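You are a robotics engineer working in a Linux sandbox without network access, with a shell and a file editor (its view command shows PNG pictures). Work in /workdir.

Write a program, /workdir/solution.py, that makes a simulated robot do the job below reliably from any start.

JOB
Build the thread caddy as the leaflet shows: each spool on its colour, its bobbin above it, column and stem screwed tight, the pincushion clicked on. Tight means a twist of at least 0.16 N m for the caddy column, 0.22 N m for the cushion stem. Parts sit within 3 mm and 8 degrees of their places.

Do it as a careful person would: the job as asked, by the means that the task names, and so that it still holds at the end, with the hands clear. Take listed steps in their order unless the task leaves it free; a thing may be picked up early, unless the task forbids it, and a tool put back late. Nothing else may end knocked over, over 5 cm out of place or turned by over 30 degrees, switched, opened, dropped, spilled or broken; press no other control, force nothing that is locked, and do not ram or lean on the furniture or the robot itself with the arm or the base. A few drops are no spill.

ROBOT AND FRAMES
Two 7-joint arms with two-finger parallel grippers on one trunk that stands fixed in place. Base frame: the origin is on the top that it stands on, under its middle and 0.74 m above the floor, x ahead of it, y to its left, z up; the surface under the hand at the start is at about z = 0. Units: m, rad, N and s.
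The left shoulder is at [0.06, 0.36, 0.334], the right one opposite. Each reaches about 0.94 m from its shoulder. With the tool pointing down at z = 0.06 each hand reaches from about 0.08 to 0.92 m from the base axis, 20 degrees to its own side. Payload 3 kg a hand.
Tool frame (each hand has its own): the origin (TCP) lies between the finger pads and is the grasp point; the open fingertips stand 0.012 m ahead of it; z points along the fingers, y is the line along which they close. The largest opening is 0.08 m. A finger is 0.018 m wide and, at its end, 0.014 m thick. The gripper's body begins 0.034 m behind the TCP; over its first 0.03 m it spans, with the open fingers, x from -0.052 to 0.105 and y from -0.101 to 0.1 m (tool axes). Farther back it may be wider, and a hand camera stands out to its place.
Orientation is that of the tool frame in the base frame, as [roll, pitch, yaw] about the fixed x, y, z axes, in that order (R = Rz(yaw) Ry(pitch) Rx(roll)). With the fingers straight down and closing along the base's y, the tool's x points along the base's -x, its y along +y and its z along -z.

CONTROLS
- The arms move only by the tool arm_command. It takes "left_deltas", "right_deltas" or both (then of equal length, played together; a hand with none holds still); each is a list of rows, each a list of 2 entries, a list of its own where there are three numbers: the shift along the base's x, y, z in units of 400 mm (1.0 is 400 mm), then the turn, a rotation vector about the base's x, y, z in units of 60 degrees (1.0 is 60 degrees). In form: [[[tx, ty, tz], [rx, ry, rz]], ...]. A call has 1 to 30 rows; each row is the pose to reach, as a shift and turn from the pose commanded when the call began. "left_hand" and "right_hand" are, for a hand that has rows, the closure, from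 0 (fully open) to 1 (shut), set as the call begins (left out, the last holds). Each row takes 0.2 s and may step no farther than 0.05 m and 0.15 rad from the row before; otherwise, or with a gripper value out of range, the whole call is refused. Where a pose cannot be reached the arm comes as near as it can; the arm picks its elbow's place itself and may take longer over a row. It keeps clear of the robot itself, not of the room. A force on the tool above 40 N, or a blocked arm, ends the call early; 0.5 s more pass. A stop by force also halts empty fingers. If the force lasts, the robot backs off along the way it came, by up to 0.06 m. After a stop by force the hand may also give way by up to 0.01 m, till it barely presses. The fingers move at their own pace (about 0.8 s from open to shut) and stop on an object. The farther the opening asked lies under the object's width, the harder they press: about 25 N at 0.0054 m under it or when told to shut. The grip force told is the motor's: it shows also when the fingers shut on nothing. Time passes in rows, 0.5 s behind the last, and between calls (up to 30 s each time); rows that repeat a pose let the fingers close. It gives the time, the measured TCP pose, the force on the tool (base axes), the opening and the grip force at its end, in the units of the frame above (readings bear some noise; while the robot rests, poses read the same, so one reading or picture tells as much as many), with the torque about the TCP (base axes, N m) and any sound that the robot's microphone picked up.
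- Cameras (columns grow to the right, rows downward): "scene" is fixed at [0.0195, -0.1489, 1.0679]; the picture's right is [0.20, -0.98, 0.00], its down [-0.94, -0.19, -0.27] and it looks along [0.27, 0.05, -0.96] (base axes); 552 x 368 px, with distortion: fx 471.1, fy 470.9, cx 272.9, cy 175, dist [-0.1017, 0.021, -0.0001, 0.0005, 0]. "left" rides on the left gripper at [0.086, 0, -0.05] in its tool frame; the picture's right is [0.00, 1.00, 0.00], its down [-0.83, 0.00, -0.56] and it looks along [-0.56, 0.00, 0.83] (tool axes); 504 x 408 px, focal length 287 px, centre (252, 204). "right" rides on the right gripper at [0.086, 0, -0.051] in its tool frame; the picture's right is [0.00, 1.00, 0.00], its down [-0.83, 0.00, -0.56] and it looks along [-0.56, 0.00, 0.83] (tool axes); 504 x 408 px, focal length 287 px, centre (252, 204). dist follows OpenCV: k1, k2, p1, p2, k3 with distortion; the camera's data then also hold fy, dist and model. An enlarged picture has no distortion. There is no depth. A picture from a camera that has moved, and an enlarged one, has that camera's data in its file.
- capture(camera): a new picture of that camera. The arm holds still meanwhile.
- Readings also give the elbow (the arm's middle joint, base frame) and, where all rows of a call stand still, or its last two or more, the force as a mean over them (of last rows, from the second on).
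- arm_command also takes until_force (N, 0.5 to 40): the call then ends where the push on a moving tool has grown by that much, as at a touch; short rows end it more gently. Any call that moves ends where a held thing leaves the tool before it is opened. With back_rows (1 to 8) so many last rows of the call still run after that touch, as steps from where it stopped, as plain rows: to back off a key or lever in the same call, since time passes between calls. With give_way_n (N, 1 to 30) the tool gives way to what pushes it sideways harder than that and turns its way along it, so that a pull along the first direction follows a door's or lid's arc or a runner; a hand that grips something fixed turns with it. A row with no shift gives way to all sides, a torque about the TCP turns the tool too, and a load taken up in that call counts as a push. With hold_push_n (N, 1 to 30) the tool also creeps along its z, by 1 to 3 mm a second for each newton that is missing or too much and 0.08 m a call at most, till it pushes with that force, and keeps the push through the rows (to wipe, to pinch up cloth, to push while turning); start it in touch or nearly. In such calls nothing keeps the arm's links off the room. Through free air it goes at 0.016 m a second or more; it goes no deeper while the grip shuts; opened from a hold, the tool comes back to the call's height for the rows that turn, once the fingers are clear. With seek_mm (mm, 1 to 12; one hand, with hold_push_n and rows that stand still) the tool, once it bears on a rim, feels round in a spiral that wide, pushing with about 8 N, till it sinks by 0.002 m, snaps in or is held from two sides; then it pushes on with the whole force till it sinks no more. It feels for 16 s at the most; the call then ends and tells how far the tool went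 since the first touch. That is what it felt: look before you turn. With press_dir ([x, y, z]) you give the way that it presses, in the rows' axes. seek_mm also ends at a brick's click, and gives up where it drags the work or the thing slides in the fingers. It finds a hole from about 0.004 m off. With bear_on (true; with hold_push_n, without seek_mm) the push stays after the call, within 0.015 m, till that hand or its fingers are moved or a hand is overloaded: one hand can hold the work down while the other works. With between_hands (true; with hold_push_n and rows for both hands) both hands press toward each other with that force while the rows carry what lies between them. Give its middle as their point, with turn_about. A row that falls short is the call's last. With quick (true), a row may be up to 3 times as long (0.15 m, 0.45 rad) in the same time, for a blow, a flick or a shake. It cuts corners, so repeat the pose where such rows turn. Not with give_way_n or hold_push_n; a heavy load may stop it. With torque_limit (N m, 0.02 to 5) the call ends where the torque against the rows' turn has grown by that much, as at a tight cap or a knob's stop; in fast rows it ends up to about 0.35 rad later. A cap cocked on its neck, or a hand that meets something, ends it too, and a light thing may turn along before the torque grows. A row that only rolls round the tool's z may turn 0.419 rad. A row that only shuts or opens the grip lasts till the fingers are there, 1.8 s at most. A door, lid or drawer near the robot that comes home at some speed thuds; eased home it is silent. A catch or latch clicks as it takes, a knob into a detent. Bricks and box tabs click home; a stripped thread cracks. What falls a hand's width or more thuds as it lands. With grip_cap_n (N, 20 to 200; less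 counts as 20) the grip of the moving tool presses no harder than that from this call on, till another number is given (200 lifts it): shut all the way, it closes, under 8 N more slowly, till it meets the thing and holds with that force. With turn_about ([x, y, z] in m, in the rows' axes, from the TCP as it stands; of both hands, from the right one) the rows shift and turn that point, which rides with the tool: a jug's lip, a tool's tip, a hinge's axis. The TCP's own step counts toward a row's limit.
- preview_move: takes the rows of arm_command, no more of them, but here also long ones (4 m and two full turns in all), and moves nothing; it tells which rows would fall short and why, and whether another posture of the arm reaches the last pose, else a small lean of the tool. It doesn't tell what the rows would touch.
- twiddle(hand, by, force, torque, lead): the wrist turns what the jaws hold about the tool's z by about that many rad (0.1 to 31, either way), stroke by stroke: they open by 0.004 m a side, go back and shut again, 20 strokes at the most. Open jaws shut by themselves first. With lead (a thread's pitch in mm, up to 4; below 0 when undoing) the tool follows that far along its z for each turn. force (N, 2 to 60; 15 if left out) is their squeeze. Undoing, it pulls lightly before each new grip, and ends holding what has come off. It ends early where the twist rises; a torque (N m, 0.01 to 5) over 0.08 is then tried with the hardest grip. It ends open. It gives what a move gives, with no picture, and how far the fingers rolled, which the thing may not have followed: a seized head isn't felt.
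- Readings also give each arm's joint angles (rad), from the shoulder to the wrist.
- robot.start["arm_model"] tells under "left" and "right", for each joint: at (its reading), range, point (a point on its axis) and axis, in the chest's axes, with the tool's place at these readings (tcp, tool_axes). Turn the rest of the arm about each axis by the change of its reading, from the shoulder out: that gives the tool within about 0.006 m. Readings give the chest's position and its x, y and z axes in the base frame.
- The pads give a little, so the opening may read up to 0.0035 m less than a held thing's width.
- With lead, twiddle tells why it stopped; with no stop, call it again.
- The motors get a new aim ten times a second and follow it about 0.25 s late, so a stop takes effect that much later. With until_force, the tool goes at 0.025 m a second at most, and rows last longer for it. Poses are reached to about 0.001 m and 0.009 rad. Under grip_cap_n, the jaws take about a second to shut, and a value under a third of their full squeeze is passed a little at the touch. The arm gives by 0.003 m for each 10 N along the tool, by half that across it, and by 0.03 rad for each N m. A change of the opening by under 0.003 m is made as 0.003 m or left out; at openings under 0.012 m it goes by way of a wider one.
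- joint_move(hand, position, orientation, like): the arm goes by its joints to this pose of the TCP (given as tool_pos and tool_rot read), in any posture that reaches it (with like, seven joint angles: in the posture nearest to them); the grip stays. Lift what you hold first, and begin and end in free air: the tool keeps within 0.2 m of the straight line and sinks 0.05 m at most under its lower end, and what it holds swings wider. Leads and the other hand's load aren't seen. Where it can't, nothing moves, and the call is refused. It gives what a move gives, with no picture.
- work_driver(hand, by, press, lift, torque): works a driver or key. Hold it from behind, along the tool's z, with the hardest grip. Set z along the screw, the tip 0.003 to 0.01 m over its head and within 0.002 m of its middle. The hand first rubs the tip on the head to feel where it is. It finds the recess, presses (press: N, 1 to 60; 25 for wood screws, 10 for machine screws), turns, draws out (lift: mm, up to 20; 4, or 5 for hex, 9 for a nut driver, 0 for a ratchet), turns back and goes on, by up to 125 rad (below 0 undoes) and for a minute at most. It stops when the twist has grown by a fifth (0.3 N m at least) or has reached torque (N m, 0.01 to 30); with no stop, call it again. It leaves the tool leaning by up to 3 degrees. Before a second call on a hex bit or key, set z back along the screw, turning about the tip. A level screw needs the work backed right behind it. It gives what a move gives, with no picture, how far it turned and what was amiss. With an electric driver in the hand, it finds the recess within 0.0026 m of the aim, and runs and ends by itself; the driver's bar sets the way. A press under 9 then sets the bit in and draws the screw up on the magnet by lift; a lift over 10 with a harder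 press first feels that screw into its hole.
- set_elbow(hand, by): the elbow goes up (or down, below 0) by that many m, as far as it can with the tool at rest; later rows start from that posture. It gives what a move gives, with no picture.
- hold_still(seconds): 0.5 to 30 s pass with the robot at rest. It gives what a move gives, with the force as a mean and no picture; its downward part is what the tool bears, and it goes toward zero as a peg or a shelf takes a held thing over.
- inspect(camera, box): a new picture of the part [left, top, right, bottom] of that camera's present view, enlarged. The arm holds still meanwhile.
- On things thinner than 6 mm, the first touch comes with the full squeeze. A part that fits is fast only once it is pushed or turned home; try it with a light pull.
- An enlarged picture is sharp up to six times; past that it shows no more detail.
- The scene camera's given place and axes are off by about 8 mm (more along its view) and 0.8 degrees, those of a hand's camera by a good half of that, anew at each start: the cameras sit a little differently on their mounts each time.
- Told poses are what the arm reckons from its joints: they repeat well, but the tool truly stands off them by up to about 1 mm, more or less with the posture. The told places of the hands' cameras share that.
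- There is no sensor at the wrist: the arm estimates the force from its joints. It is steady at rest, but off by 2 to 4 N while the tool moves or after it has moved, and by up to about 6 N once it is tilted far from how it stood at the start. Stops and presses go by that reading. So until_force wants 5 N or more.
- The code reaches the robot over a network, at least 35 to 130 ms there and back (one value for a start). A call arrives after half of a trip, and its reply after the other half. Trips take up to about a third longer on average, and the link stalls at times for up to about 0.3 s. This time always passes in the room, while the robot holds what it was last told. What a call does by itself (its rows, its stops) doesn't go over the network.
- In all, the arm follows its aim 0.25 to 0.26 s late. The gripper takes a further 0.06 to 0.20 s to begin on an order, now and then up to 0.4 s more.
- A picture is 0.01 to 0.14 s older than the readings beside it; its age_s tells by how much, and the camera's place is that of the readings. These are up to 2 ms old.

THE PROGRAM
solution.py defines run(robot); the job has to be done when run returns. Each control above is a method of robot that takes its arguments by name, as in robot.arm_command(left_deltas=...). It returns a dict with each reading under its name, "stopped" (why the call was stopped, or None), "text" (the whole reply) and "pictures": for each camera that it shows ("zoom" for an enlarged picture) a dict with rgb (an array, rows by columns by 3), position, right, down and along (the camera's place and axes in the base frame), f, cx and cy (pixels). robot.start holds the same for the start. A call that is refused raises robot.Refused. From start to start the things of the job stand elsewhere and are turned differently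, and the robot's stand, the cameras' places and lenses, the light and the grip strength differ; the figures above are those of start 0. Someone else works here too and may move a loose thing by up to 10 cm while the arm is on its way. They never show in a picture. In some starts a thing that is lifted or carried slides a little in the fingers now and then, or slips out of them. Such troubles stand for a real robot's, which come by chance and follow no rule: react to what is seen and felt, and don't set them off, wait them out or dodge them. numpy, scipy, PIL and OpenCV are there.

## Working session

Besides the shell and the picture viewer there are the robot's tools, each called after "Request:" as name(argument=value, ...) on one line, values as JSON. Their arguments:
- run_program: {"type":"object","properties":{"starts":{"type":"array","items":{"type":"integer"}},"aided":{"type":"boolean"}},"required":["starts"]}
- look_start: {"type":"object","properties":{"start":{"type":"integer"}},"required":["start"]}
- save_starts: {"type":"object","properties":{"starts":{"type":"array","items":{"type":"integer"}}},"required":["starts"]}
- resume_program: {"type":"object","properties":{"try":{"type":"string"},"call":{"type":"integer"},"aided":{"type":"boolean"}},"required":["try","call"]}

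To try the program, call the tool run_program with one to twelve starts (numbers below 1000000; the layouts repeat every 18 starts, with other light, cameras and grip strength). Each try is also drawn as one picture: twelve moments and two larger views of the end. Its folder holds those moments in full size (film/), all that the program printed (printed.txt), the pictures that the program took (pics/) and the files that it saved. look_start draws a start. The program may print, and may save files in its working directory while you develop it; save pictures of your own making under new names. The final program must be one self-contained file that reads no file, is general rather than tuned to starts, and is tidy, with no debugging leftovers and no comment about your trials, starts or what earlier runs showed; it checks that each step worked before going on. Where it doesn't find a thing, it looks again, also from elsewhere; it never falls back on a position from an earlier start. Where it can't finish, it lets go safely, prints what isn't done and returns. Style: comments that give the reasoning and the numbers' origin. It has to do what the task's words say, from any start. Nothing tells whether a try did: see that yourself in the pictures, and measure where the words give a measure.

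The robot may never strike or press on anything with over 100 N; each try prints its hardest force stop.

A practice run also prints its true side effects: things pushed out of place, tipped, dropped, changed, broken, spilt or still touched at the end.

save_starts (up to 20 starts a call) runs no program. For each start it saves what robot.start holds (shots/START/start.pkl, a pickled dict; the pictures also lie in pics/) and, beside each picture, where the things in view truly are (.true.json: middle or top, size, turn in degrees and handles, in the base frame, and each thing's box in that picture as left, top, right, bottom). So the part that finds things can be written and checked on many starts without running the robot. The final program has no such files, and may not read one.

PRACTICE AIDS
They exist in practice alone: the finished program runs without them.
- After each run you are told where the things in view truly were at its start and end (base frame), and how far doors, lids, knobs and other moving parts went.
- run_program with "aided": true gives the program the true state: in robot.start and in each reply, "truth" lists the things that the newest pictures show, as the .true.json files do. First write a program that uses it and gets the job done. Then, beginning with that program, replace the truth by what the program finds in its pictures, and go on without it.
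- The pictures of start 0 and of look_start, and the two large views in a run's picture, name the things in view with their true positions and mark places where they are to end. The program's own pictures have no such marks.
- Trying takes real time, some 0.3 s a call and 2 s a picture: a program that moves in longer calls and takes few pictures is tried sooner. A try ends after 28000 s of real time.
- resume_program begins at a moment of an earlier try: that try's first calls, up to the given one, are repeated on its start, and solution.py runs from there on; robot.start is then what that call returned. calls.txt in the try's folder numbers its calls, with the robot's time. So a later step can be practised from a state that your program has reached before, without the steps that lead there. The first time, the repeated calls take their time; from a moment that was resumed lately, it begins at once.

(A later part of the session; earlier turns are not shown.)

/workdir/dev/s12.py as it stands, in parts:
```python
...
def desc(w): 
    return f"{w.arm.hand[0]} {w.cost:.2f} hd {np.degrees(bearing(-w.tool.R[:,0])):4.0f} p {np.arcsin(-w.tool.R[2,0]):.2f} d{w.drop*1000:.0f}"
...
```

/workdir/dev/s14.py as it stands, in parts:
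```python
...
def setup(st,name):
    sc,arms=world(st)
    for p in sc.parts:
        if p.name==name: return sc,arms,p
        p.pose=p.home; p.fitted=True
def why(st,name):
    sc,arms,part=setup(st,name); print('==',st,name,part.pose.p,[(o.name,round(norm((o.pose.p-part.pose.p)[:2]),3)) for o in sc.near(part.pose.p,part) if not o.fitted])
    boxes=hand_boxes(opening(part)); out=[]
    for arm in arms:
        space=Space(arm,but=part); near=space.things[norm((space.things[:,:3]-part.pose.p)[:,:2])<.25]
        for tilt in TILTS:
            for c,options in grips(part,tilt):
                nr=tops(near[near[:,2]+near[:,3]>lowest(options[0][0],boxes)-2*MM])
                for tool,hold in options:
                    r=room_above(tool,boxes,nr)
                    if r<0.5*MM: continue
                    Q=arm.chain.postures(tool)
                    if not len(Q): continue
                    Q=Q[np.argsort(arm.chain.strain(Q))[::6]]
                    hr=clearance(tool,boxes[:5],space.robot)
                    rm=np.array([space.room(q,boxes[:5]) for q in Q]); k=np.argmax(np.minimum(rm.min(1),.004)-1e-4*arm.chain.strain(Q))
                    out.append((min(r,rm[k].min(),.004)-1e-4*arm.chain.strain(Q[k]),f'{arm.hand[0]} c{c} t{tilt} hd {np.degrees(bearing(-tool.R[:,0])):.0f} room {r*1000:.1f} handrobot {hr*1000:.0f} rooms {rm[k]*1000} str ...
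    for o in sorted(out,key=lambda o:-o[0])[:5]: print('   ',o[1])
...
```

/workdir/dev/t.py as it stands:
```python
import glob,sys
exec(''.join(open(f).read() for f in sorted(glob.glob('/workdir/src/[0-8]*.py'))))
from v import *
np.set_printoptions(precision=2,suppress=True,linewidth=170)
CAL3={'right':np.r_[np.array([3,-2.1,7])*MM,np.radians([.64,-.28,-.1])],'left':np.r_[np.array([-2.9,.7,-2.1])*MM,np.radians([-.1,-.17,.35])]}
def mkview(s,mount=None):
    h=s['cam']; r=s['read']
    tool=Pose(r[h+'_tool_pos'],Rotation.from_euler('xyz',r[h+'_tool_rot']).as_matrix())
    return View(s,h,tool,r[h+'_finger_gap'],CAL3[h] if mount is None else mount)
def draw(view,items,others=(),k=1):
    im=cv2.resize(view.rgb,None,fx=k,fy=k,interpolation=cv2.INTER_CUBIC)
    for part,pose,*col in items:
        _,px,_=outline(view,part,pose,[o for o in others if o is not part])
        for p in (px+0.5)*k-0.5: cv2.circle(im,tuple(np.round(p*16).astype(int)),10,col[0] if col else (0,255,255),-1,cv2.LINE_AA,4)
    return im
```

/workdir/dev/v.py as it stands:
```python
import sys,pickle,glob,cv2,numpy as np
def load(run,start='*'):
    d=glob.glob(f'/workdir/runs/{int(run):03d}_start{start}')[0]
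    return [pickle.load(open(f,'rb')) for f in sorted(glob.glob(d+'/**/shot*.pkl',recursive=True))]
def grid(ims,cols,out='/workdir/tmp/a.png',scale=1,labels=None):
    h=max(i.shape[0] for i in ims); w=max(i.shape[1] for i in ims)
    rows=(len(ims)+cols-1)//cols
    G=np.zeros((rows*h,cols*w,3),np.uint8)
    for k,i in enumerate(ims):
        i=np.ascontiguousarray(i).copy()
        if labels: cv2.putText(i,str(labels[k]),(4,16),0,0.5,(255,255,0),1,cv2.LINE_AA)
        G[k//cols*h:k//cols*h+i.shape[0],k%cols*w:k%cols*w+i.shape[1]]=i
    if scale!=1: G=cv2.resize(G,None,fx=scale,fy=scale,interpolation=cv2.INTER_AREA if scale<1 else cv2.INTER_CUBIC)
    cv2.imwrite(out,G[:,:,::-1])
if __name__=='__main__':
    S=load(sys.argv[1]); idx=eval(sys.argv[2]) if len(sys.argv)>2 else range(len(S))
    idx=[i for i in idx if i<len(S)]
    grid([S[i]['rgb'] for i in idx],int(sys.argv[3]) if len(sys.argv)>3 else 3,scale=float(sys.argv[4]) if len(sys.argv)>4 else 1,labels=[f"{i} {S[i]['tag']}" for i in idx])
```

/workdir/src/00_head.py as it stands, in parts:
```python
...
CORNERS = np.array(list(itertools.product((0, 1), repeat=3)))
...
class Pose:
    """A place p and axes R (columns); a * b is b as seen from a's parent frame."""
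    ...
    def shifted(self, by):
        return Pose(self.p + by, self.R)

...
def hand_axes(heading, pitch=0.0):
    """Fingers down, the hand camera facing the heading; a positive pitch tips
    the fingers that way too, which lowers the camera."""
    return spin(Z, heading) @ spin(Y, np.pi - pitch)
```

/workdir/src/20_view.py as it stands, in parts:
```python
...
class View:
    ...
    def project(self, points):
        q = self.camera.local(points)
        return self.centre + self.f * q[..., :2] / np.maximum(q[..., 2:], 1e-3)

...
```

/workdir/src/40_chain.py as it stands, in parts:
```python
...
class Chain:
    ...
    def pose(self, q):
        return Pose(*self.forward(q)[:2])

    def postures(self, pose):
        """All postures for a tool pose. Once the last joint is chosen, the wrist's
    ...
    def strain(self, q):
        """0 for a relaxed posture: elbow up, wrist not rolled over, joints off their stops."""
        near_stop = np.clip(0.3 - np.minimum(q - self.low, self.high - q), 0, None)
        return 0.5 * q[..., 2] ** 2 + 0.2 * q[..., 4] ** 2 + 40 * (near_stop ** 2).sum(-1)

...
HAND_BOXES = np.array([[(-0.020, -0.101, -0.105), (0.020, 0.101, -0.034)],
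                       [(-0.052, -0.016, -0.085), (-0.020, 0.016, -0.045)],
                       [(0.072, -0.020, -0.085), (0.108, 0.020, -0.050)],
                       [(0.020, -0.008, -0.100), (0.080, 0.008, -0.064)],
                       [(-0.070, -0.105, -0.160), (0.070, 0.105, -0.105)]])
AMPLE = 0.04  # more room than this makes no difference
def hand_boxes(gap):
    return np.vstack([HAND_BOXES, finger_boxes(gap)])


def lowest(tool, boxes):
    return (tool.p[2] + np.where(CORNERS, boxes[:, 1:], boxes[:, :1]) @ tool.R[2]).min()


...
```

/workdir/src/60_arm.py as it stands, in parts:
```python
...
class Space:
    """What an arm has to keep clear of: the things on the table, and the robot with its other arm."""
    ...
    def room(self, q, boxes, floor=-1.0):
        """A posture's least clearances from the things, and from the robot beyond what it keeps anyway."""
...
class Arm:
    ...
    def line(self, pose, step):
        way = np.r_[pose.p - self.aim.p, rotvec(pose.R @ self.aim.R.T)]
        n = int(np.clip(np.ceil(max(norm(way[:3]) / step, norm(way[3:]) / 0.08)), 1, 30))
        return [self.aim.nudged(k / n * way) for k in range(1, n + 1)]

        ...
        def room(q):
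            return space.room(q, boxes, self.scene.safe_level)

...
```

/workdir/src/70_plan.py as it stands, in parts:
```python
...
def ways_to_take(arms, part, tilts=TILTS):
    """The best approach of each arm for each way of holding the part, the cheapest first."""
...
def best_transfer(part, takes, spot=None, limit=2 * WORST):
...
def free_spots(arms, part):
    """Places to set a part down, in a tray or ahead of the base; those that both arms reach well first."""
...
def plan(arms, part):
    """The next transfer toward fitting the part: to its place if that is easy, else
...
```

```bash
cd /workdir/dev && head -30 e3.py e4.py | cut -c1-220; ls ../runs | head -12; cat s9.py | cut -c1-200
```

```text
==> e3.py <==
def run(robot):
    x=X(robot)
    r=jgo(x,'right',[0.42,-0.25,0.25],down(0),0); print(r['text'])
    print(robot.preview_move(right_deltas=[[[-0.6,0,-0.5],[0,0,0]]]))
    x.move('left',x.pos('left')+[-0.05,0,0.1])
    jlook(x,'left',[0.42,-0.25,0.30],0.42,-np.pi/2,0.95); x.show('left')
    f=x.snap('left'); zoom_on(x,'left',f,[0.40,-0.25,0.33],0.22,'side'); zoom_on(x,'left',f,[0.42,-0.25,0.26],0.08,'side')
    jgo(x,'right',[0.42,-0.25,0.25],down(np.pi/2),np.pi/2); x.show('right')
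    f=x.snap('left'); zoom_on(x,'left',f,[0.42,-0.25,0.33],0.22,'front')
    x.move('right',gap=0.02,hold=5); x.show('right')
    zoom_on(x,'left',f,[0.42,-0.25,0.26],0.08,'front')
    x.snap('right')
    jgo(x,'left',[0.40,0.10,0.36],down(0),0)
    jlook(x,'left',[0.565,0.12,0.05],0.30,-0.12,0.35); x.show('left')
    f=x.snap('left')
    zoom_on(x,'left',f,[0.545,0.125,0.06],0.13,'above')

==> e4.py <==
def run(robot):
    x=X(robot)
    x.move('left',x.pos('left')+[-0.05,0,0.1])
    jgo(x,'left',[0.40,0.30,0.33],down(0),0)
    # pads
    x.move('left',gap=0.05,hold=5)
    x.snap('left',[90,290,210,387],'pad')
    x.move('left',gap=0.08,hold=5)
    jgo(x,'left',[0.46,0.55,0.30],down(-1.5),-1.5)
    jlook(x,'left',[0.476,0.413,0.065],0.30,-1.75,0.75); x.show('left')
    f=x.snap('left'); zoom_on(x,'left',f,[0.476,0.413,0.065],0.14,'col')
    jlook(x,'left',[0.468,0.344,0.02],0.30,-1.2,0.55); x.show('left')
    f=x.snap('left'); zoom_on(x,'left',f,[0.468,0.344,0.02],0.07,'cush')
    zoom_on(x,'left',f,[0.399,0.421,0.03],0.07,'spool')
    jgo(x,'left',[0.40,0.40,0.33],down(0),0)
    jlook(x,'right',[0.411,-0.103,0.047],0.30,2.3,0.72); x.show('right')
    f=x.snap('right'); zoom_on(x,'right',f,[0.411,-0.103,0.047],0.11,'stem'); zoom_on(x,'right',f,[0.298,0.0915,0.04],0.14,'base')
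    x.move('right',x.pos('right')+[0,0,0.15])
    # push the orange peg sideways, low down
    P=np.array([0.2751,0.044,0.045]); rad=(P-[0.298,0.0915,0.045])/0.053; t=np.cross([0,0,1],rad)
    yaw=np.arctan2(-rad[1],-rad[0])
    jgo(x,'right',P-0.025*t+[0,0,0.15],down(yaw),yaw); x.move('right',gap=0,hold=5)
    f=x.snap('right',tag='before')
    x.move('right',P-0.025*t+[0,0,0.025]); x.show('right')
    for k in range(6):
        x.move('right',P+(-0.018+0.003*k)*t+[0,0,0.025],step=0.002,hold=3,until_force=8); x.show('right',k)
        if x.last['stopped']: break
    x.move('right',P-0.025*t+[0,0,0.025]); x.move('right',P-0.025*t+[0,0,0.15])
    f=x.snap('right',tag='after')
002_start3
003_start3
004_start3
005_start3
006_start3
007_start3
008_start3
009_start0
009_start7
010_start1
010_start10
010_start11
from s5 import *
S7=load(7); a,b=mkview(S7[1]),mkview(S7[3])
def px(x,y): return (np.array([x,y])+.5)/2-.5
n1=a.on_level(px(748,245),0); f1=a.on_level(px(590,425),0); n2=b.on_level(px(1857-1008,320),0); f2=b.on_level(px(1447-1008,510),0)
print(n1,n2,f1,f2,norm(n2-f2))
d=unit(f2-n2)
def onplane(v,p,o): r=v.ray(p); return v.eye+r*((o-v.eye)@d)/(r@d)
for v,p,o in((a,px(1008,590),n1),(b,px(2016-1008,585),n2),(b,px(564,805),f2)):
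    q=onplane(v,p,o)-o; print(q*1000,np.degrees(np.arctan2(q[2],norm(q[:2]))),norm(q))
# pole
def onx(v,p): r=v.ray(p); return v.eye+r*(0-v.eye[1])/r[1]
for p in ((182,445),(265,445),(182,475),(137,512),(277,512),(185,530),(225,530),(160,600),(200,600),(145,680)): print(p,onx(a,px(*p))*1000)
# tray
def tray_score(V,x):
    cx,cy,yaw,w,l,h=x; P=Pose([cx,cy,h],spin(Z,yaw)); t=np.linspace(-.85,.85,60); tot=0
    for v in V:
        for ax,sg in itertools.product((0,1),(-1,1)):
            pts=np.zeros((60,3)); pts[:,ax]=sg*(w,l)[ax]/2; pts[:,1-ax]=t*(w,l)[1-ax]/2; tan=np.eye(3)[1-ax]
            ok=v.shows(P(pts)); pts=pts[ok]
            if len(pts)<5: continue
            p=v.project(P(pts)); n=unit(v.project(P(pts+tan*1e-4))-p)[:,::-1]*[1,-1]
            A,B=sample(v.log,p+.8*n),sample(v.log,p-.8*n)
            g=np.abs((A[:,0]-A[:,2])-(B[:,0]-B[:,2])); tot+=g.sum()
    return -tot
from scipy.optimize import minimize
S,V,B,out=prep(6,('full','quad')); V=[v for v in V if v.f>300]
for x0 in ([.295,.388,0,.27,.25,.01],[.29,-.133,0,.27,.25,.01]):
    x=np.array(x0)
    for it in range(5):
        for i in range(6):
            d=np.linspace(-1,1,21)*(.008,.008,.04,.012,.012,.006)[i]/(1+it); x[i]+=d[np.argmin([tray_score(V,x+np.eye(6)[i]*k) for k in d])]
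    print(x*1000)
```

```bash
cd /workdir/dev && cat > s16.py <<'EOF'
from t import *
for run in (4,5,6):
    try: S=load(run)
    except: continue
    print(run,[s['tag'] for s in S])
    if any(s['tag']=='side' for s in S): break
ims=[]
for s in S:
    if s['tag'] in('side','front') and s['f']<800:
        v=mkview(s); r=s['read']; T=Pose(r['right_tool_pos'],Rotation.from_euler('xyz',r['right_tool_rot']).as_matrix())
        im=cv2.resize(v.rgb,None,fx=1.6,fy=1.6,interpolation=cv2.INTER_CUBIC)
        for b in hand_boxes(r['right_finger_gap']):
            c=v.project(T(np.where(CORNERS,b[1],b[0])))*1.6
            for i,j in itertools.combinations(range(8),2):
                if np.abs(CORNERS[i]-CORNERS[j]).sum()==1: cv2.line(im,tuple(c[i].astype(int)),tuple(c[j].astype(int)),(255,0,0),1,cv2.LINE_AA)
        ims.append(im)
grid(ims,2)
EOF
OMP_NUM_THREADS=1 timeout 100 python3 s16.py
```

```text
4 ['', '', '', '', '', '', '', '', '', '', '']
5 ['', 'above', 'whole', 'full', 'base', 'col', 'full', 'base', 'col', 'full', 'base', 'full', 'base', 'full', 'base', 'full', 'tier', 'stem', 'full', 'tier', 'stem', 'full', 'tier', 'stem', 'full', 'tier', 'stem']
6 ['', 'side', 'side', '', 'front', 'front', '', '', 'above']
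```

View /workdir/tmp/a.png

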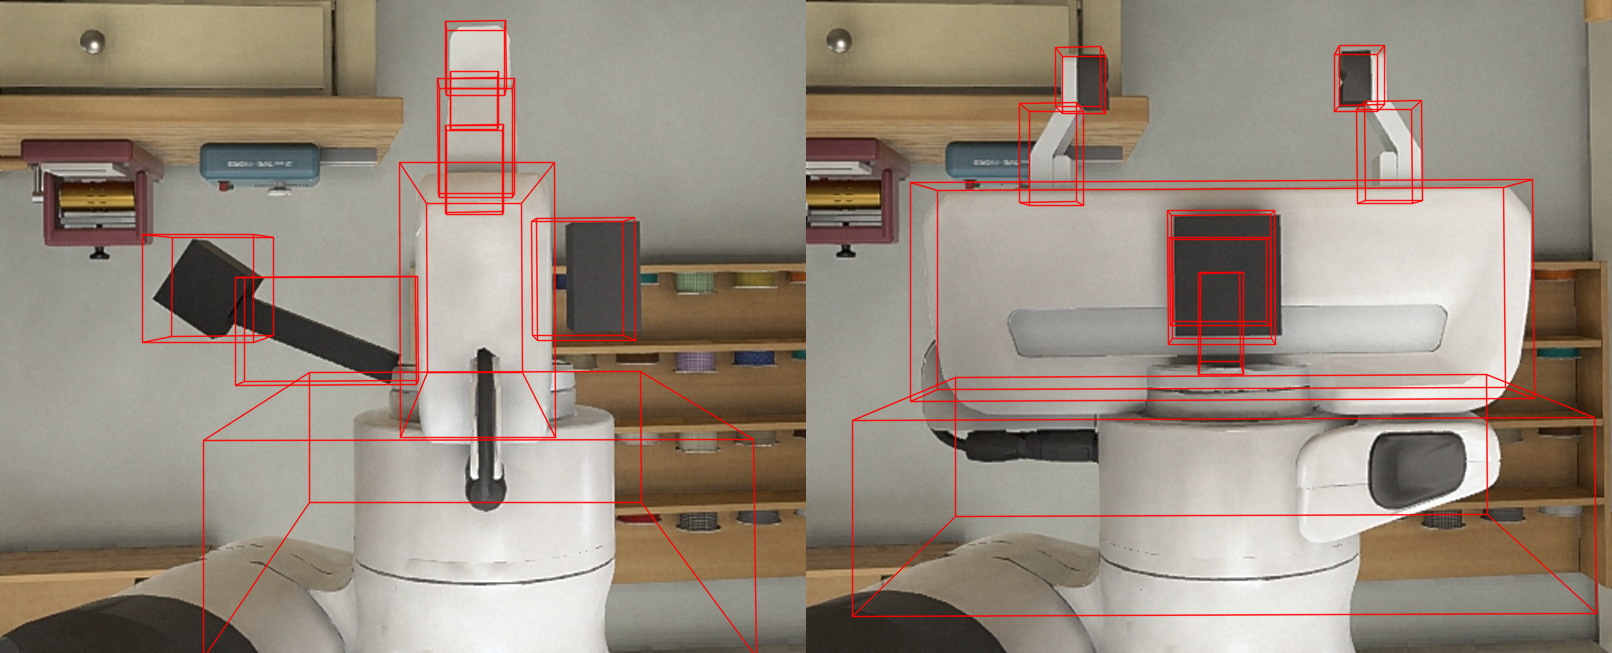

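```bash
cd /workdir && sed -i 's/\[(-0.070, -0.105, -0.160), (0.070, 0.105, -0.105)\]/[(-0.045, -0.105, -0.160), (0.045, 0.105, -0.100)]/' src/40_chain.py && cd dev && sed -i 's/if r<0.5\*MM: continue/if r<0.5*MM or lowest(tool,HAND_BOXES)<.007: continue/' s14.py && cat > s17.py <<'EOF'
from s14 import *
why(0,'yellow bobbin')
sc,arms,part=setup(0,'yellow bobbin')
takes=ways_to_take(arms,part)
for t in takes: print(desc(t),t.above)
for spot in free_spots(arms,part)[:6]:
    T=best_transfer(part,takes,spot); print(spot.p,T and (desc(T.take),desc(T.put)))
T=plan(arms,part); print(T and (desc(T.take),desc(T.put),T.spot))
EOF
OMP_NUM_THREADS=1 timeout 300 python3 s17.py
```

```text
== 0 yellow bobbin [ 0.1  -0.47  0.  ] []
    r c0.8 t0.5 hd 100 room 29.9 handrobot 22 rooms [31.6   4.09] strain 2.7 q [-1.    0.62 -0.41  2.68 -2.59 -0.45 -0.57]
    r c0 t0.5 hd 110 room 27.2 handrobot 23 rooms [29.15  4.94] strain 2.7 q [-0.85  0.64 -0.47  2.67 -2.59 -0.45 -0.66]
    r c0.8 t0.5 hd 120 room 29.5 handrobot 22 rooms [31.59  4.36] strain 2.8 q [-1.43  0.62  0.42  2.68  2.6  -0.45  0.58]
    r c2 t0.5 hd 100 room 31.7 handrobot 22 rooms [33.6   4.03] strain 2.8 q [-0.99  0.62 -0.42  2.68 -2.59 -0.46 -0.57]
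    r c0.8 t0.5 hd 110 room 29.6 handrobot 24 rooms [31.64  5.55] strain 2.8 q [-0.84  0.64 -0.48  2.68 -2.59 -0.46 -0.66]
[ 0.36 -0.07  0.  ] None
[0.33 0.07 0.  ] None
[ 0.42 -0.2   0.  ] None
[ 0.37 -0.16  0.  ] None
[ 0.38 -0.21  0.  ] None
[ 0.47 -0.2   0.  ] None
None
```

```bash
cd /workdir/dev && cat > s17.py <<'EOF'
from s14 import *
sc,arms,part=setup(0,'yellow bobbin'); arm=arms[1]; space=Space(arm,but=part); print(sc.safe_level)
for tilt,hd in ((.5,110),(.4,110),(.6,110),(-.8,-70),(-.85,-70),(-.7,-70),(-.8,-40),(-.8,-100)):
    tip=.012*np.cos(tilt)+.009*abs(np.sin(tilt))
    tool=Pose(part.pose.p+(tip+.004)*Z,hand_axes(np.radians(hd),tilt)); print(tilt,hd,'lowest',lowest(tool,HAND_BOXES)*1000)
    for rise in (0,.03,.06,.09,.12):
        t=tool.shifted(rise*Z); Q=arm.chain.postures(t)
        if not len(Q): print('  ',rise,'none'); continue
        rm=np.array([space.room(q,HAND_BOXES) for q in Q]); k=np.argmax(np.minimum(rm.min(1),.004)-1e-4*arm.chain.strain(Q))
        print('  ',rise,len(Q),rm[k]*1000,Q[k],round(arm.chain.strain(Q[k]),1))
EOF
OMP_NUM_THREADS=1 timeout 300 python3 s17.py
```

```text
0.09100000000000001
0.5 110 lowest 10.946990515387006
   0 68 [30.14  5.15] [-0.85  0.64 -0.47  2.68 -2.59 -0.46 -0.66] 2.8
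   0.03 22 [40.    9.82] [-1.67  0.55  0.55  2.71  2.68 -0.52  0.58] 4.4
   0.06 none
   0.09 none
   0.12 none
0.4 110 lowest 22.55336573962248
   0 120 [33.08 -1.61] [-1.53  0.56  0.46  2.75  2.57 -0.34  0.72] 1.6
   0.03 86 [40.    3.07] [-1.71  0.47  0.64  2.79  2.6  -0.43  0.7 ] 2.6
   0.06 26 [40.    7.64] [-1.93  0.4   0.85  2.82  2.66 -0.52  0.64] 4.7
   0.09 none
   0.12 none
0.6 110 lowest -0.7287967417084589
   0 none
   0.03 none
   0.06 none
   0.09 none
   0.12 none
-0.8 -70 lowest 12.865970524108976
   0 95 [19.22 -2.84] [ 0.64  1.33 -1.08  2.85  1.33  1.68 -0.91] 1.4
   0.03 56 [40.   -1.26] [ 0.74  1.44 -1.18  2.88  1.28  1.83 -0.94] 1.9
   0.06 39 [40.   -1.01] [ 0.78  1.42 -1.29  2.91  1.17  1.85 -0.94] 2.4
   0.09 32 [40.   -0.85] [ 0.82  1.48 -1.4   2.93  1.08  1.94 -0.97] 2.8
   0.12 30 [40.   -3.47] [-0.14 -1.14 -1.51  2.98 -0.83  1.7   0.81] 3.6
-0.85 -70 lowest 9.313981894411402
   0 104 [17.2  2.9] [ 0.66  1.44 -1.07  2.81  1.33  1.8  -0.94] 1.1
   0.03 92 [40.    4.59] [ 0.69  1.41 -1.17  2.85  1.23  1.82 -0.94] 1.5
   0.06 63 [40.    4.64] [ 0.75  1.47 -1.27  2.88  1.15  1.91 -0.97] 1.9
   0.09 53 [40.    4.41] [ 0.77  1.44 -1.38  2.9   1.04  1.92 -0.97] 2.2
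   0.12 51 [40.    0.03] [-0.13 -0.85 -1.41  2.98 -0.66  1.52  0.64] 3.4
-0.7 -70 lowest 19.894644123995118
   0 31 [ 23.12 -12.7 ] [ 0.78  1.43 -1.08  2.91  1.47  1.76 -0.91] 2.2
   0.03 15 [ 40.   -12.01] [ 0.82  1.42 -1.2   2.95  1.36  1.79 -0.91] 2.9
   0.06 6 [ 40.   -12.38] [ 0.89  1.52 -1.3   2.97  1.28  1.92 -0.94] 3.8
   0.09 none
   0.12 none
-0.8 -40 lowest 12.865970524108976
   0 76 [19.29 -7.32] [-2.57  0.94  1.07  2.89 -1.24  1.41  0.67] 1.8
   0.03 47 [40.   -5.27] [ 1.08  1.45 -1.12  2.91  1.27  1.7  -1.12] 2.2
   0.06 23 [40.   -4.93] [ 1.12  1.42 -1.24  2.95  1.15  1.72 -1.12] 2.9
   0.09 14 [40.   -4.72] [ 1.17  1.47 -1.35  2.97  1.05  1.8  -1.14] 3.4
   0.12 11 [40.  -5.1] [-1.95 -1.57  1.7   2.98  0.96  1.9  -1.2 ] 4.7
-0.8 -100 lowest 12.865970524108976
   0 52 [24.52 -6.7 ] [ 0.38  1.36 -1.1   2.87  1.44  1.85 -0.74] 1.7
   0.03 29 [40.   -5.75] [ 0.44  1.38 -1.21  2.91  1.35  1.91 -0.74] 2.2
   0.06 30 [40.  -5.4] [ 0.49  1.39 -1.33  2.94  1.25  1.96 -0.74] 2.8
   0.09 20 [40.   -5.18] [ 0.54  1.47 -1.44  2.95  1.15  2.07 -0.77] 3.2
   0.12 16 [40.   -5.56] [ 2.65  1.63  1.42  2.97 -0.98  1.93  1.24] 5.4
```

```bash
cd /workdir && cat dev/e9.py | cut -c1-200; grep -n "fall short" runs/014_start3/*.txt | head -3 | cut -c1-400; grep -n "TEXT" runs/012_start*/log.txt | cut -c1-520 | awk 'NR<=12'; sed -n 1,400p runs/012_start0/log.txt | grep -n -A48 "====  column" | cut -c1-170
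```

```text
def best_q(arm,pose):
    ps=arm.chain.postures(pose)
    return ps[arm.chain.strain(ps).argmin()] if len(ps) else None
def go(arm,pose):
    q=best_q(arm,pose)
    if q is None: return False
    try:
        for p in divide([arm.q,q],0.8): arm.hop(p)
        return True
    except Setback: return False
def run(robot):
    import re
    job=Job(robot); L,R=job.arms; OUT=[]
    for arm in job.arms: arm.move(Pose(at_height(arm.tool.p, 0.4), arm.tool.R))
    rng=np.random.default_rng(1)
    for arm in (R,L):
        side=1 if arm is L else -1
        arm.other.park()
        for target,name,starts in ((arm.other.chain.shoulder,'other',[(0.42,-side*0.15,0.34),(0.40,-side*0.33,0.34)]),(arm.chain.shoulder,'own',[(0.45,side*0.36,0.34),(0.33,side*0.1,0.34)]),(np.zeros(
          for st in starts:
            for hd in rng.uniform(-np.pi,np.pi,3):
                if not go(arm,Pose(st,hand_axes(hd,0))): continue
                for k in range(6):
                    # first down to the level and tilted, then toward the target
                    T=arm.tool; b=bearing(T.p-target); h=hd+rng.uniform(-.5,.5)
                    pitch=rng.choice([0,.4,.8,1.1])*(-1 if np.cos(h-b)>0 else 1)
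                    z=rng.choice([0.025,0.06,0.12,0.2])
                    ax=hand_axes(h,pitch); mid=at_height(T.p,z); end=at_height(target+0.07*toward(b+rng.uniform(-1,1)),z)
                    poses=[Pose(T.p+(mid-T.p)*i/5,turn(rotvec(ax@T.R.T)*i/5)@T.R) for i in range(1,6)]+[Pose(mid+(end-mid)*i/25,ax) for i in range(1,26)]
                    rows=[[((p.p-T.p)/.4).tolist(),(rotvec(p.R@T.R.T)/(np.pi/3)).tolist()] for p in poses]
                    r=robot.preview_move(**{arm.hand+'_deltas':rows})
                    OUT.append(dict(hand=arm.hand,name=name,q=arm.q,oq=arm.other.q,poses=[(p.p,p.R) for p in poses],text=r['text'],gap=arm.gap))
        go(arm,Pose((0.42,side*0.2,0.4),hand_axes(0,0)))
    pickle.dump(OUT,open('oracle.pkl','wb'))
runs/012_start0/log.txt:103:     TEXT left joints allow a turn about the tool's z of: [5.934, -0.524] stopped in row 6 (left hand): the force on the tool changed by as much as was asked; the commanded pose now lies on the row's line, as far along as the tool got
runs/012_start0/log.txt:106:     TEXT left joints allow a turn about the tool's z of: [5.934, -0.524] stopped in row 2 (left hand): the force on the tool changed by as much as was asked; the commanded pose now lies on the row's line, as far along as the tool got
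runs/012_start0/log.txt:109:     TEXT left joints allow a turn about the tool's z of: [5.934, -0.524]
runs/012_start0/log.txt:111:     TEXT fingers rolled: 20.001 strokes: 7
runs/012_start0/log.txt:113:     TEXT fingers rolled: 4.869 strokes: 4 stopped: the twist at the wrist rose to the torque asked for
runs/012_start0/log.txt:251:     TEXT left joints allow a turn about the tool's z of: [3.142, -3.665] stopped in row 13 (left hand): the force on the tool changed by as much as was asked; the commanded pose now lies on the row's line, as far along as the tool got
runs/012_start1/log.txt:99:     TEXT left joints allow a turn about the tool's z of: [1.047, -4.712] stopped in row 6 (left hand): the force on the tool changed by as much as was asked; the commanded pose now lies on the row's line, as far along as the tool got
runs/012_start1/log.txt:102:     TEXT left joints allow a turn about the tool's z of: [1.047, -4.712] stopped in row 2 (left hand): the force on the tool changed by as much as was asked; the commanded pose now lies on the row's line, as far along as the tool got
runs/012_start1/log.txt:105:     TEXT left joints allow a turn about the tool's z of: [1.047, -4.712]
runs/012_start1/log.txt:107:     TEXT fingers rolled: 16.406 strokes: 6
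runs/012_start1/log.txt:109:     TEXT fingers rolled: 8.587 strokes: 5 stopped: the twist at the wrist rose to the torque asked for
runs/012_start1/log.txt:251:     TEXT right joints allow a turn about the tool's z of: [5.061, -0.698] stopped in row 5 (right hand): the force on the tool changed by as much as was asked; the commanded pose now lies on the row's line, as far along as the tool got
77:====  column
78-  PLAN column None ('l 0.73 hd  -10 p 0.00 d0', 'l 0.16 hd   25 p 0.00 d0') 0.8s
79-  c55 t108 l arm_c {'left_hand': 0.48750000000000004} -> [258.5 -77.  189.1] gap 41.0 F[-0.6 -2.1 -0.8] g0   
80-  c56 t111 l joint  -> [374.1 188.8 174.8] gap 41.0 F[-0.6 -1.   1.4] g0   
81-  shot 16 f 718
82-  LOCATE column [374.1 189.9 4.0 | ax 0.0 0.0 | yaw -0.6]
83-  c58 t112 l arm_c  -> [374.6 189.7 150.9] gap 41.0 F[-0.3 -0.6  0.8] g0   
84-  shot 17 f 580
85-  LOCATE column [374.4 189.8 4.0 | ax 0.0 0.0 | yaw -1.0]
86-  c60 t113 l arm_c  -> [374.7 189.2 143. ] gap 41.0 F[-0.1  0.6  1.1] g0   
87-  c61 t114 l arm_c  -> [374.7 189.2 143.1] gap 41.0 F[-0.1  0.6  1.2] g0   
88-  c62 t114 l arm_c  -> [374.7 189.2 143.1] gap 41.0 F[-0.2  0.6  1. ] g0   
89-  c63 t115 l arm_c  -> [374.  189.7 143.1] gap 41.0 F[-0.3 -0.4  0.9] g0   
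90-  c64 t118 l arm_c {'until_force': 7} -> [373.8 189.4  94.8] gap 41.0 F[-0.5 -1.4  1.1] g0   
91-  FEEL left 0.7
92-  c65 t119 l arm_c {'left_hand': 1.0} -> [373.7 189.4  94.8] gap 28.8 F[-0.7 -1.7  1.3] g25   
93-  c66 t121 l arm_c  -> [373.4 190.3 174.4] gap 28.8 F[-0.9 -0.4 -0.4] g25   
94-  c67 t124 l joint  -> [ 257.8 -125.9  252.2] gap 28.8 F[ 1.2  0.6 -0.8] g25   
95-  shot 18 f 464
96-  HOLD 0.70 [0.42 -0.16 90.86 | sw -0.6 side -0.1]
97-  c69 t126 l arm_c  -> [ 257.7 -125.2  146.8] gap 28.8 F[-0.1  1.2  0.5] g25   
98-  shot 19 f 374
99-  HOLD 0.74 [0.71 0.36 90.61 | sw -0.6 side -0.1]
100-  ANCHOR 0.87 [257.7 -125.6 0.1 | ax 0.0 0.0 | yaw 4.9]
101-  c71 t127 l arm_c  -> [ 257.7 -125.8  125. ] gap 28.8 F[-0.6 -1.2  1.4] g26   
102-  c72 t129 l arm_c {'until_force': 7} -> [ 257.5 -125.4  117.9] gap 28.8 F[0.1 0.4 2.3] g25  stopped in row 6 (left hand): the force on the tool changed by as much as
103-     TEXT left joints allow a turn about the tool's z of: [5.934, -0.524] stopped in row 6 (left hand): the force on the tool changed by as much as was asked; the com
104-  FEEL left 2.3
105-  c73 t130 l arm_c {'until_force': 7} -> [ 257.5 -125.4  117.9] gap 28.8 F[ 0.6 -0.6  2.1] g25  stopped in row 2 (left hand): the force on the tool changed by as much
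106-     TEXT left joints allow a turn about the tool's z of: [5.934, -0.524] stopped in row 2 (left hand): the force on the tool changed by as much as was asked; the com
107-  FEEL left 5.2
108-  c74 t132 l arm_c {'hold_push_n': 6} -> [ 257.5 -125.5  117.9] gap 28.8 F[-0.1  0.8  6.6] g25   
109-     TEXT left joints allow a turn about the tool's z of: [5.934, -0.524]
110-  c75 t196 l twidd {'by': 20, 'force': 20, 'torque': 0.2, 'lead': 1.25} -> [ 257.6 -125.7  113.9] gap 44.9 F[-0.3  0.1  0. ] g0   
111-     TEXT fingers rolled: 20.001 strokes: 7
112-  c76 t232 l twidd {'by': 20, 'force': 20, 'torque': 0.2, 'lead': 1.25} -> [ 257.4 -125.5  112.9] gap 44.9 F[ 0.7 -0.8 -0.2] g0  the twist at the wrist rose to the to
113-     TEXT fingers rolled: 4.869 strokes: 4 stopped: the twist at the wrist rose to the torque asked for
114-  c77 t233 l arm_c {'left_hand': 0.48750000000000004} -> [ 257.4 -125.5  112.9] gap 41.0 F[ 0.8 -0.8  0. ] g0   
115-  c78 t235 l arm_c  -> [ 257.3 -125.3  252.4] gap 41.0 F[-0.4  0.2  0. ] g0   
116-  shot 20 f 929
117-  SEAT 0.70 [ 0.12 -0.06 -0.93] [257.7 -125.6 22.1 | ax 0.0 0.0 | yaw 4.9]
118-====  teal spool
119-  PLAN teal spool None ('l 0.61 hd  160 p 0.00 d0', 'l 0.86 hd  145 p 0.00 d0') 1.7s
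120-  c80 t238 l arm_c {'left_hand': 0.5125} -> [ 257.1 -125.4  252. ] gap 37.9 F[-0.8  0.6  0.5] g0   
121-  c81 t242 l joint  -> [ 343.6 -296.8  129.1] gap 37.9 F[-1.  -0.7  0.5] g0   
122-  shot 21 f 1041
123-  LOCATE teal spool [342.7 -297.0 3.9 | ax 0.0 0.0 | yaw -1.1]
124-  c83 t243 l arm_c  -> [ 343.5 -297.1   79.3] gap 37.9 F[ 0.7 -1.3  2.5] g0   
125-  shot 22 f 753
```

```bash
cd /workdir && python3 -c "
import pickle,glob
O=pickle.load(open(glob.glob('runs/014_start3/oracle.pkl')[0],'rb'))
seen=set()
for o in O:
    k=o['text'][:30]
    if k not in seen: seen.add(k); print(repr(o['text'][:420]))
" | head -12; grep -n -E "====|SEAT|FEEL|HOLD|ANCHOR|SETBACK" runs/012_start3/log.txt | cut -c1-110 | sed -n 1,100p
```

```text
"right hand would fall short: row 22, 23, 24, 25, 26, 27, 28, 29, 30 (row 22: the arm would meet the robot's body; short by 0.013 m and 0.0 rad; no clear posture reaches the last pose from here)"
'every row is in reach'
'left hand would fall short: row 13, 14, 15, 16, 17, 18, 19, 20, 21, 22, 23, 24, 25, 26, 27, 28, 29, 30 (row 13: the arm is stretched; short by 0.015 m and 0.0 rad; no clear posture reaches the last pose from here)'
76:====  column
88:  FEEL left 0.5
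94:  HOLD 0.72 [-0.11 0.07 91.57 | sw -0.6 side 0.0]
97:  HOLD 0.69 [0.10 -0.15 91.30 | sw -0.7 side 0.2]
98:  ANCHOR 0.85 [298.3 92.7 -0.1 | ax 0.0 0.0 | yaw -6.7]
102:  FEEL left 2.0
105:  FEEL left 4.9
115:  SEAT 0.65 [0.11 0.03 0.75] [298.3 92.7 21.9 | ax 0.0 0.0 | yaw -6.7]
116:====  teal spool
132:  FEEL left 0.6
137:  HOLD 0.51 [7.19 -0.83 43.77 | sw -5.7 side 0.1]
140:  HOLD 0.58 [9.73 -0.56 41.00 | sw -10.7 side 0.2]
141:  ANCHOR 0.88 [297.6 93.1 -0.3 | ax 0.0 0.0 | yaw -6.6]
145:  FEEL left 9.3
148:  FEEL left 71.3
152:  SEAT 0.07 [-1.44  0.55  1.22] [287.1 145.0 21.7 | ax 0.0 0.0 | yaw -6.6]
153:====  green spool
164:  FEEL left 0.4
169:  HOLD 0.76 [0.91 -0.14 45.51 | sw -0.1 side 0.0]
172:  HOLD 0.76 [0.37 -0.20 45.98 | sw -0.1 side 0.0]
173:  ANCHOR 0.88 [298.2 92.9 -0.3 | ax 0.0 0.0 | yaw -6.3]
176:  FEEL left 0.3
178:  FEEL left 0.7
182:  SEAT 0.79 [ 0.05 -0.57  0.41] [344.3 119.2 21.7 | ax 0.0 0.0 | yaw -6.3]
183:====  yellow spool
198:  FEEL left 0.5
204:  HOLD 0.76 [11.77 -0.16 43.33 | sw -14.1 side 0.0]
207:  HOLD 0.81 [11.36 0.25 43.55 | sw -14.0 side -0.0]
208:  ANCHOR 0.87 [298.4 94.0 0.1 | ax 0.0 0.0 | yaw -6.2]
211:  FEEL left 0.2
213:  FEEL left 0.5
217:  SEAT 0.91 [-0.01 -0.11  0.12] [337.7 58.4 22.1 | ax 0.0 0.0 | yaw -6.2]
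218:====  orange spool
236:  FEEL left 0.6
242:  HOLD 0.52 [1.92 -1.06 42.72 | sw -4.6 side 0.3]
245:  HOLD 0.57 [1.80 -0.84 42.61 | sw -4.4 side 0.6]
246:  ANCHOR 0.83 [297.7 92.8 0.2 | ax 0.0 0.0 | yaw -6.3]
249:  FEEL left 0.6
252:  FEEL left 2.7
256:  SEAT 0.82 [0.11 0.25 0.1 ] [275.9 44.5 22.2 | ax 0.0 0.0 | yaw -6.3]
257:====  red spool
269:  FEEL left 0.3
275:  HOLD 0.74 [12.06 0.06 43.63 | sw -14.3 side -0.2]
278:  HOLD 0.80 [12.12 0.14 43.58 | sw -14.3 side -0.3]
279:  ANCHOR 0.82 [298.3 93.0 -0.0 | ax 0.0 0.0 | yaw -6.2]
282:  FEEL left 0.6
285:  FEEL left 29.0
289:  SEAT 0.35 [ 0.23 -0.26  3.82] [245.6 98.8 22.0 | ax 0.0 0.0 | yaw -6.2]
290:====  teal bobbin
296:SETBACK the right arm can't go there: it found no way there; nothing moved
298:====  green bobbin
310:  FEEL left 0.5
317:  HOLD 0.97 [-5.47 -0.30 16.43 | sw 14.5 side 0.1]
320:  HOLD 0.98 [-5.05 -0.04 16.66 | sw 14.6 side 0.0]
321:  ANCHOR 0.76 [298.0 93.2 0.1 | ax 0.0 0.0 | yaw -6.6]
324:  FEEL left 1.4
326:  FEEL left 1.5
330:  SEAT 0.78 [ 0.03  0.34 -1.19] [344.2 119.2 72.1 | ax 0.0 0.0 | yaw -6.6]
331:====  yellow bobbin
350:  FEEL left 0.3
355:  HOLD 0.85 [-11.07 -0.24 17.58 | sw 28.8 side 0.1]
358:  HOLD 0.86 [-10.96 -0.03 17.53 | sw 28.7 side 0.1]
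359:  ANCHOR 0.75 [298.4 93.9 -0.1 | ax 0.0 0.0 | yaw -5.9]
362:  FEEL left 0.8
364:  FEEL left 0.6
368:  SEAT 0.89 [ 0.22 -0.71 -3.3 ] [337.9 58.4 71.9 | ax 0.0 0.0 | yaw -5.9]
369:====  orange bobbin
381:  FEEL left 0.8
387:  HOLD 0.87 [-2.09 0.18 14.88 | sw 0.1 side 0.1]
390:  HOLD 0.86 [-1.89 0.14 15.24 | sw 0.1 side 0.3]
391:  ANCHOR 0.87 [298.5 93.7 -0.1 | ax 0.0 0.0 | yaw -5.7]
396:  FEEL left 1.3
399:  FEEL left 4.8
403:  SEAT 0.44 [-0.05 -0.14 -0.17] [277.2 45.1 71.9 | ax 0.0 0.0 | yaw -5.7]
404:====  red bobbin
417:SETBACK the right arm can't go there: it found no way there; nothing moved
418:====  tier
436:  FEEL left 0.3
442:  HOLD 0.92 [41.31 -17.50 70.31 | sw -0.1 side 0.2]
445:  HOLD 0.93 [41.41 -17.69 70.73 | sw 0.0 side 0.2]
446:SETBACK the column is not where it was
```

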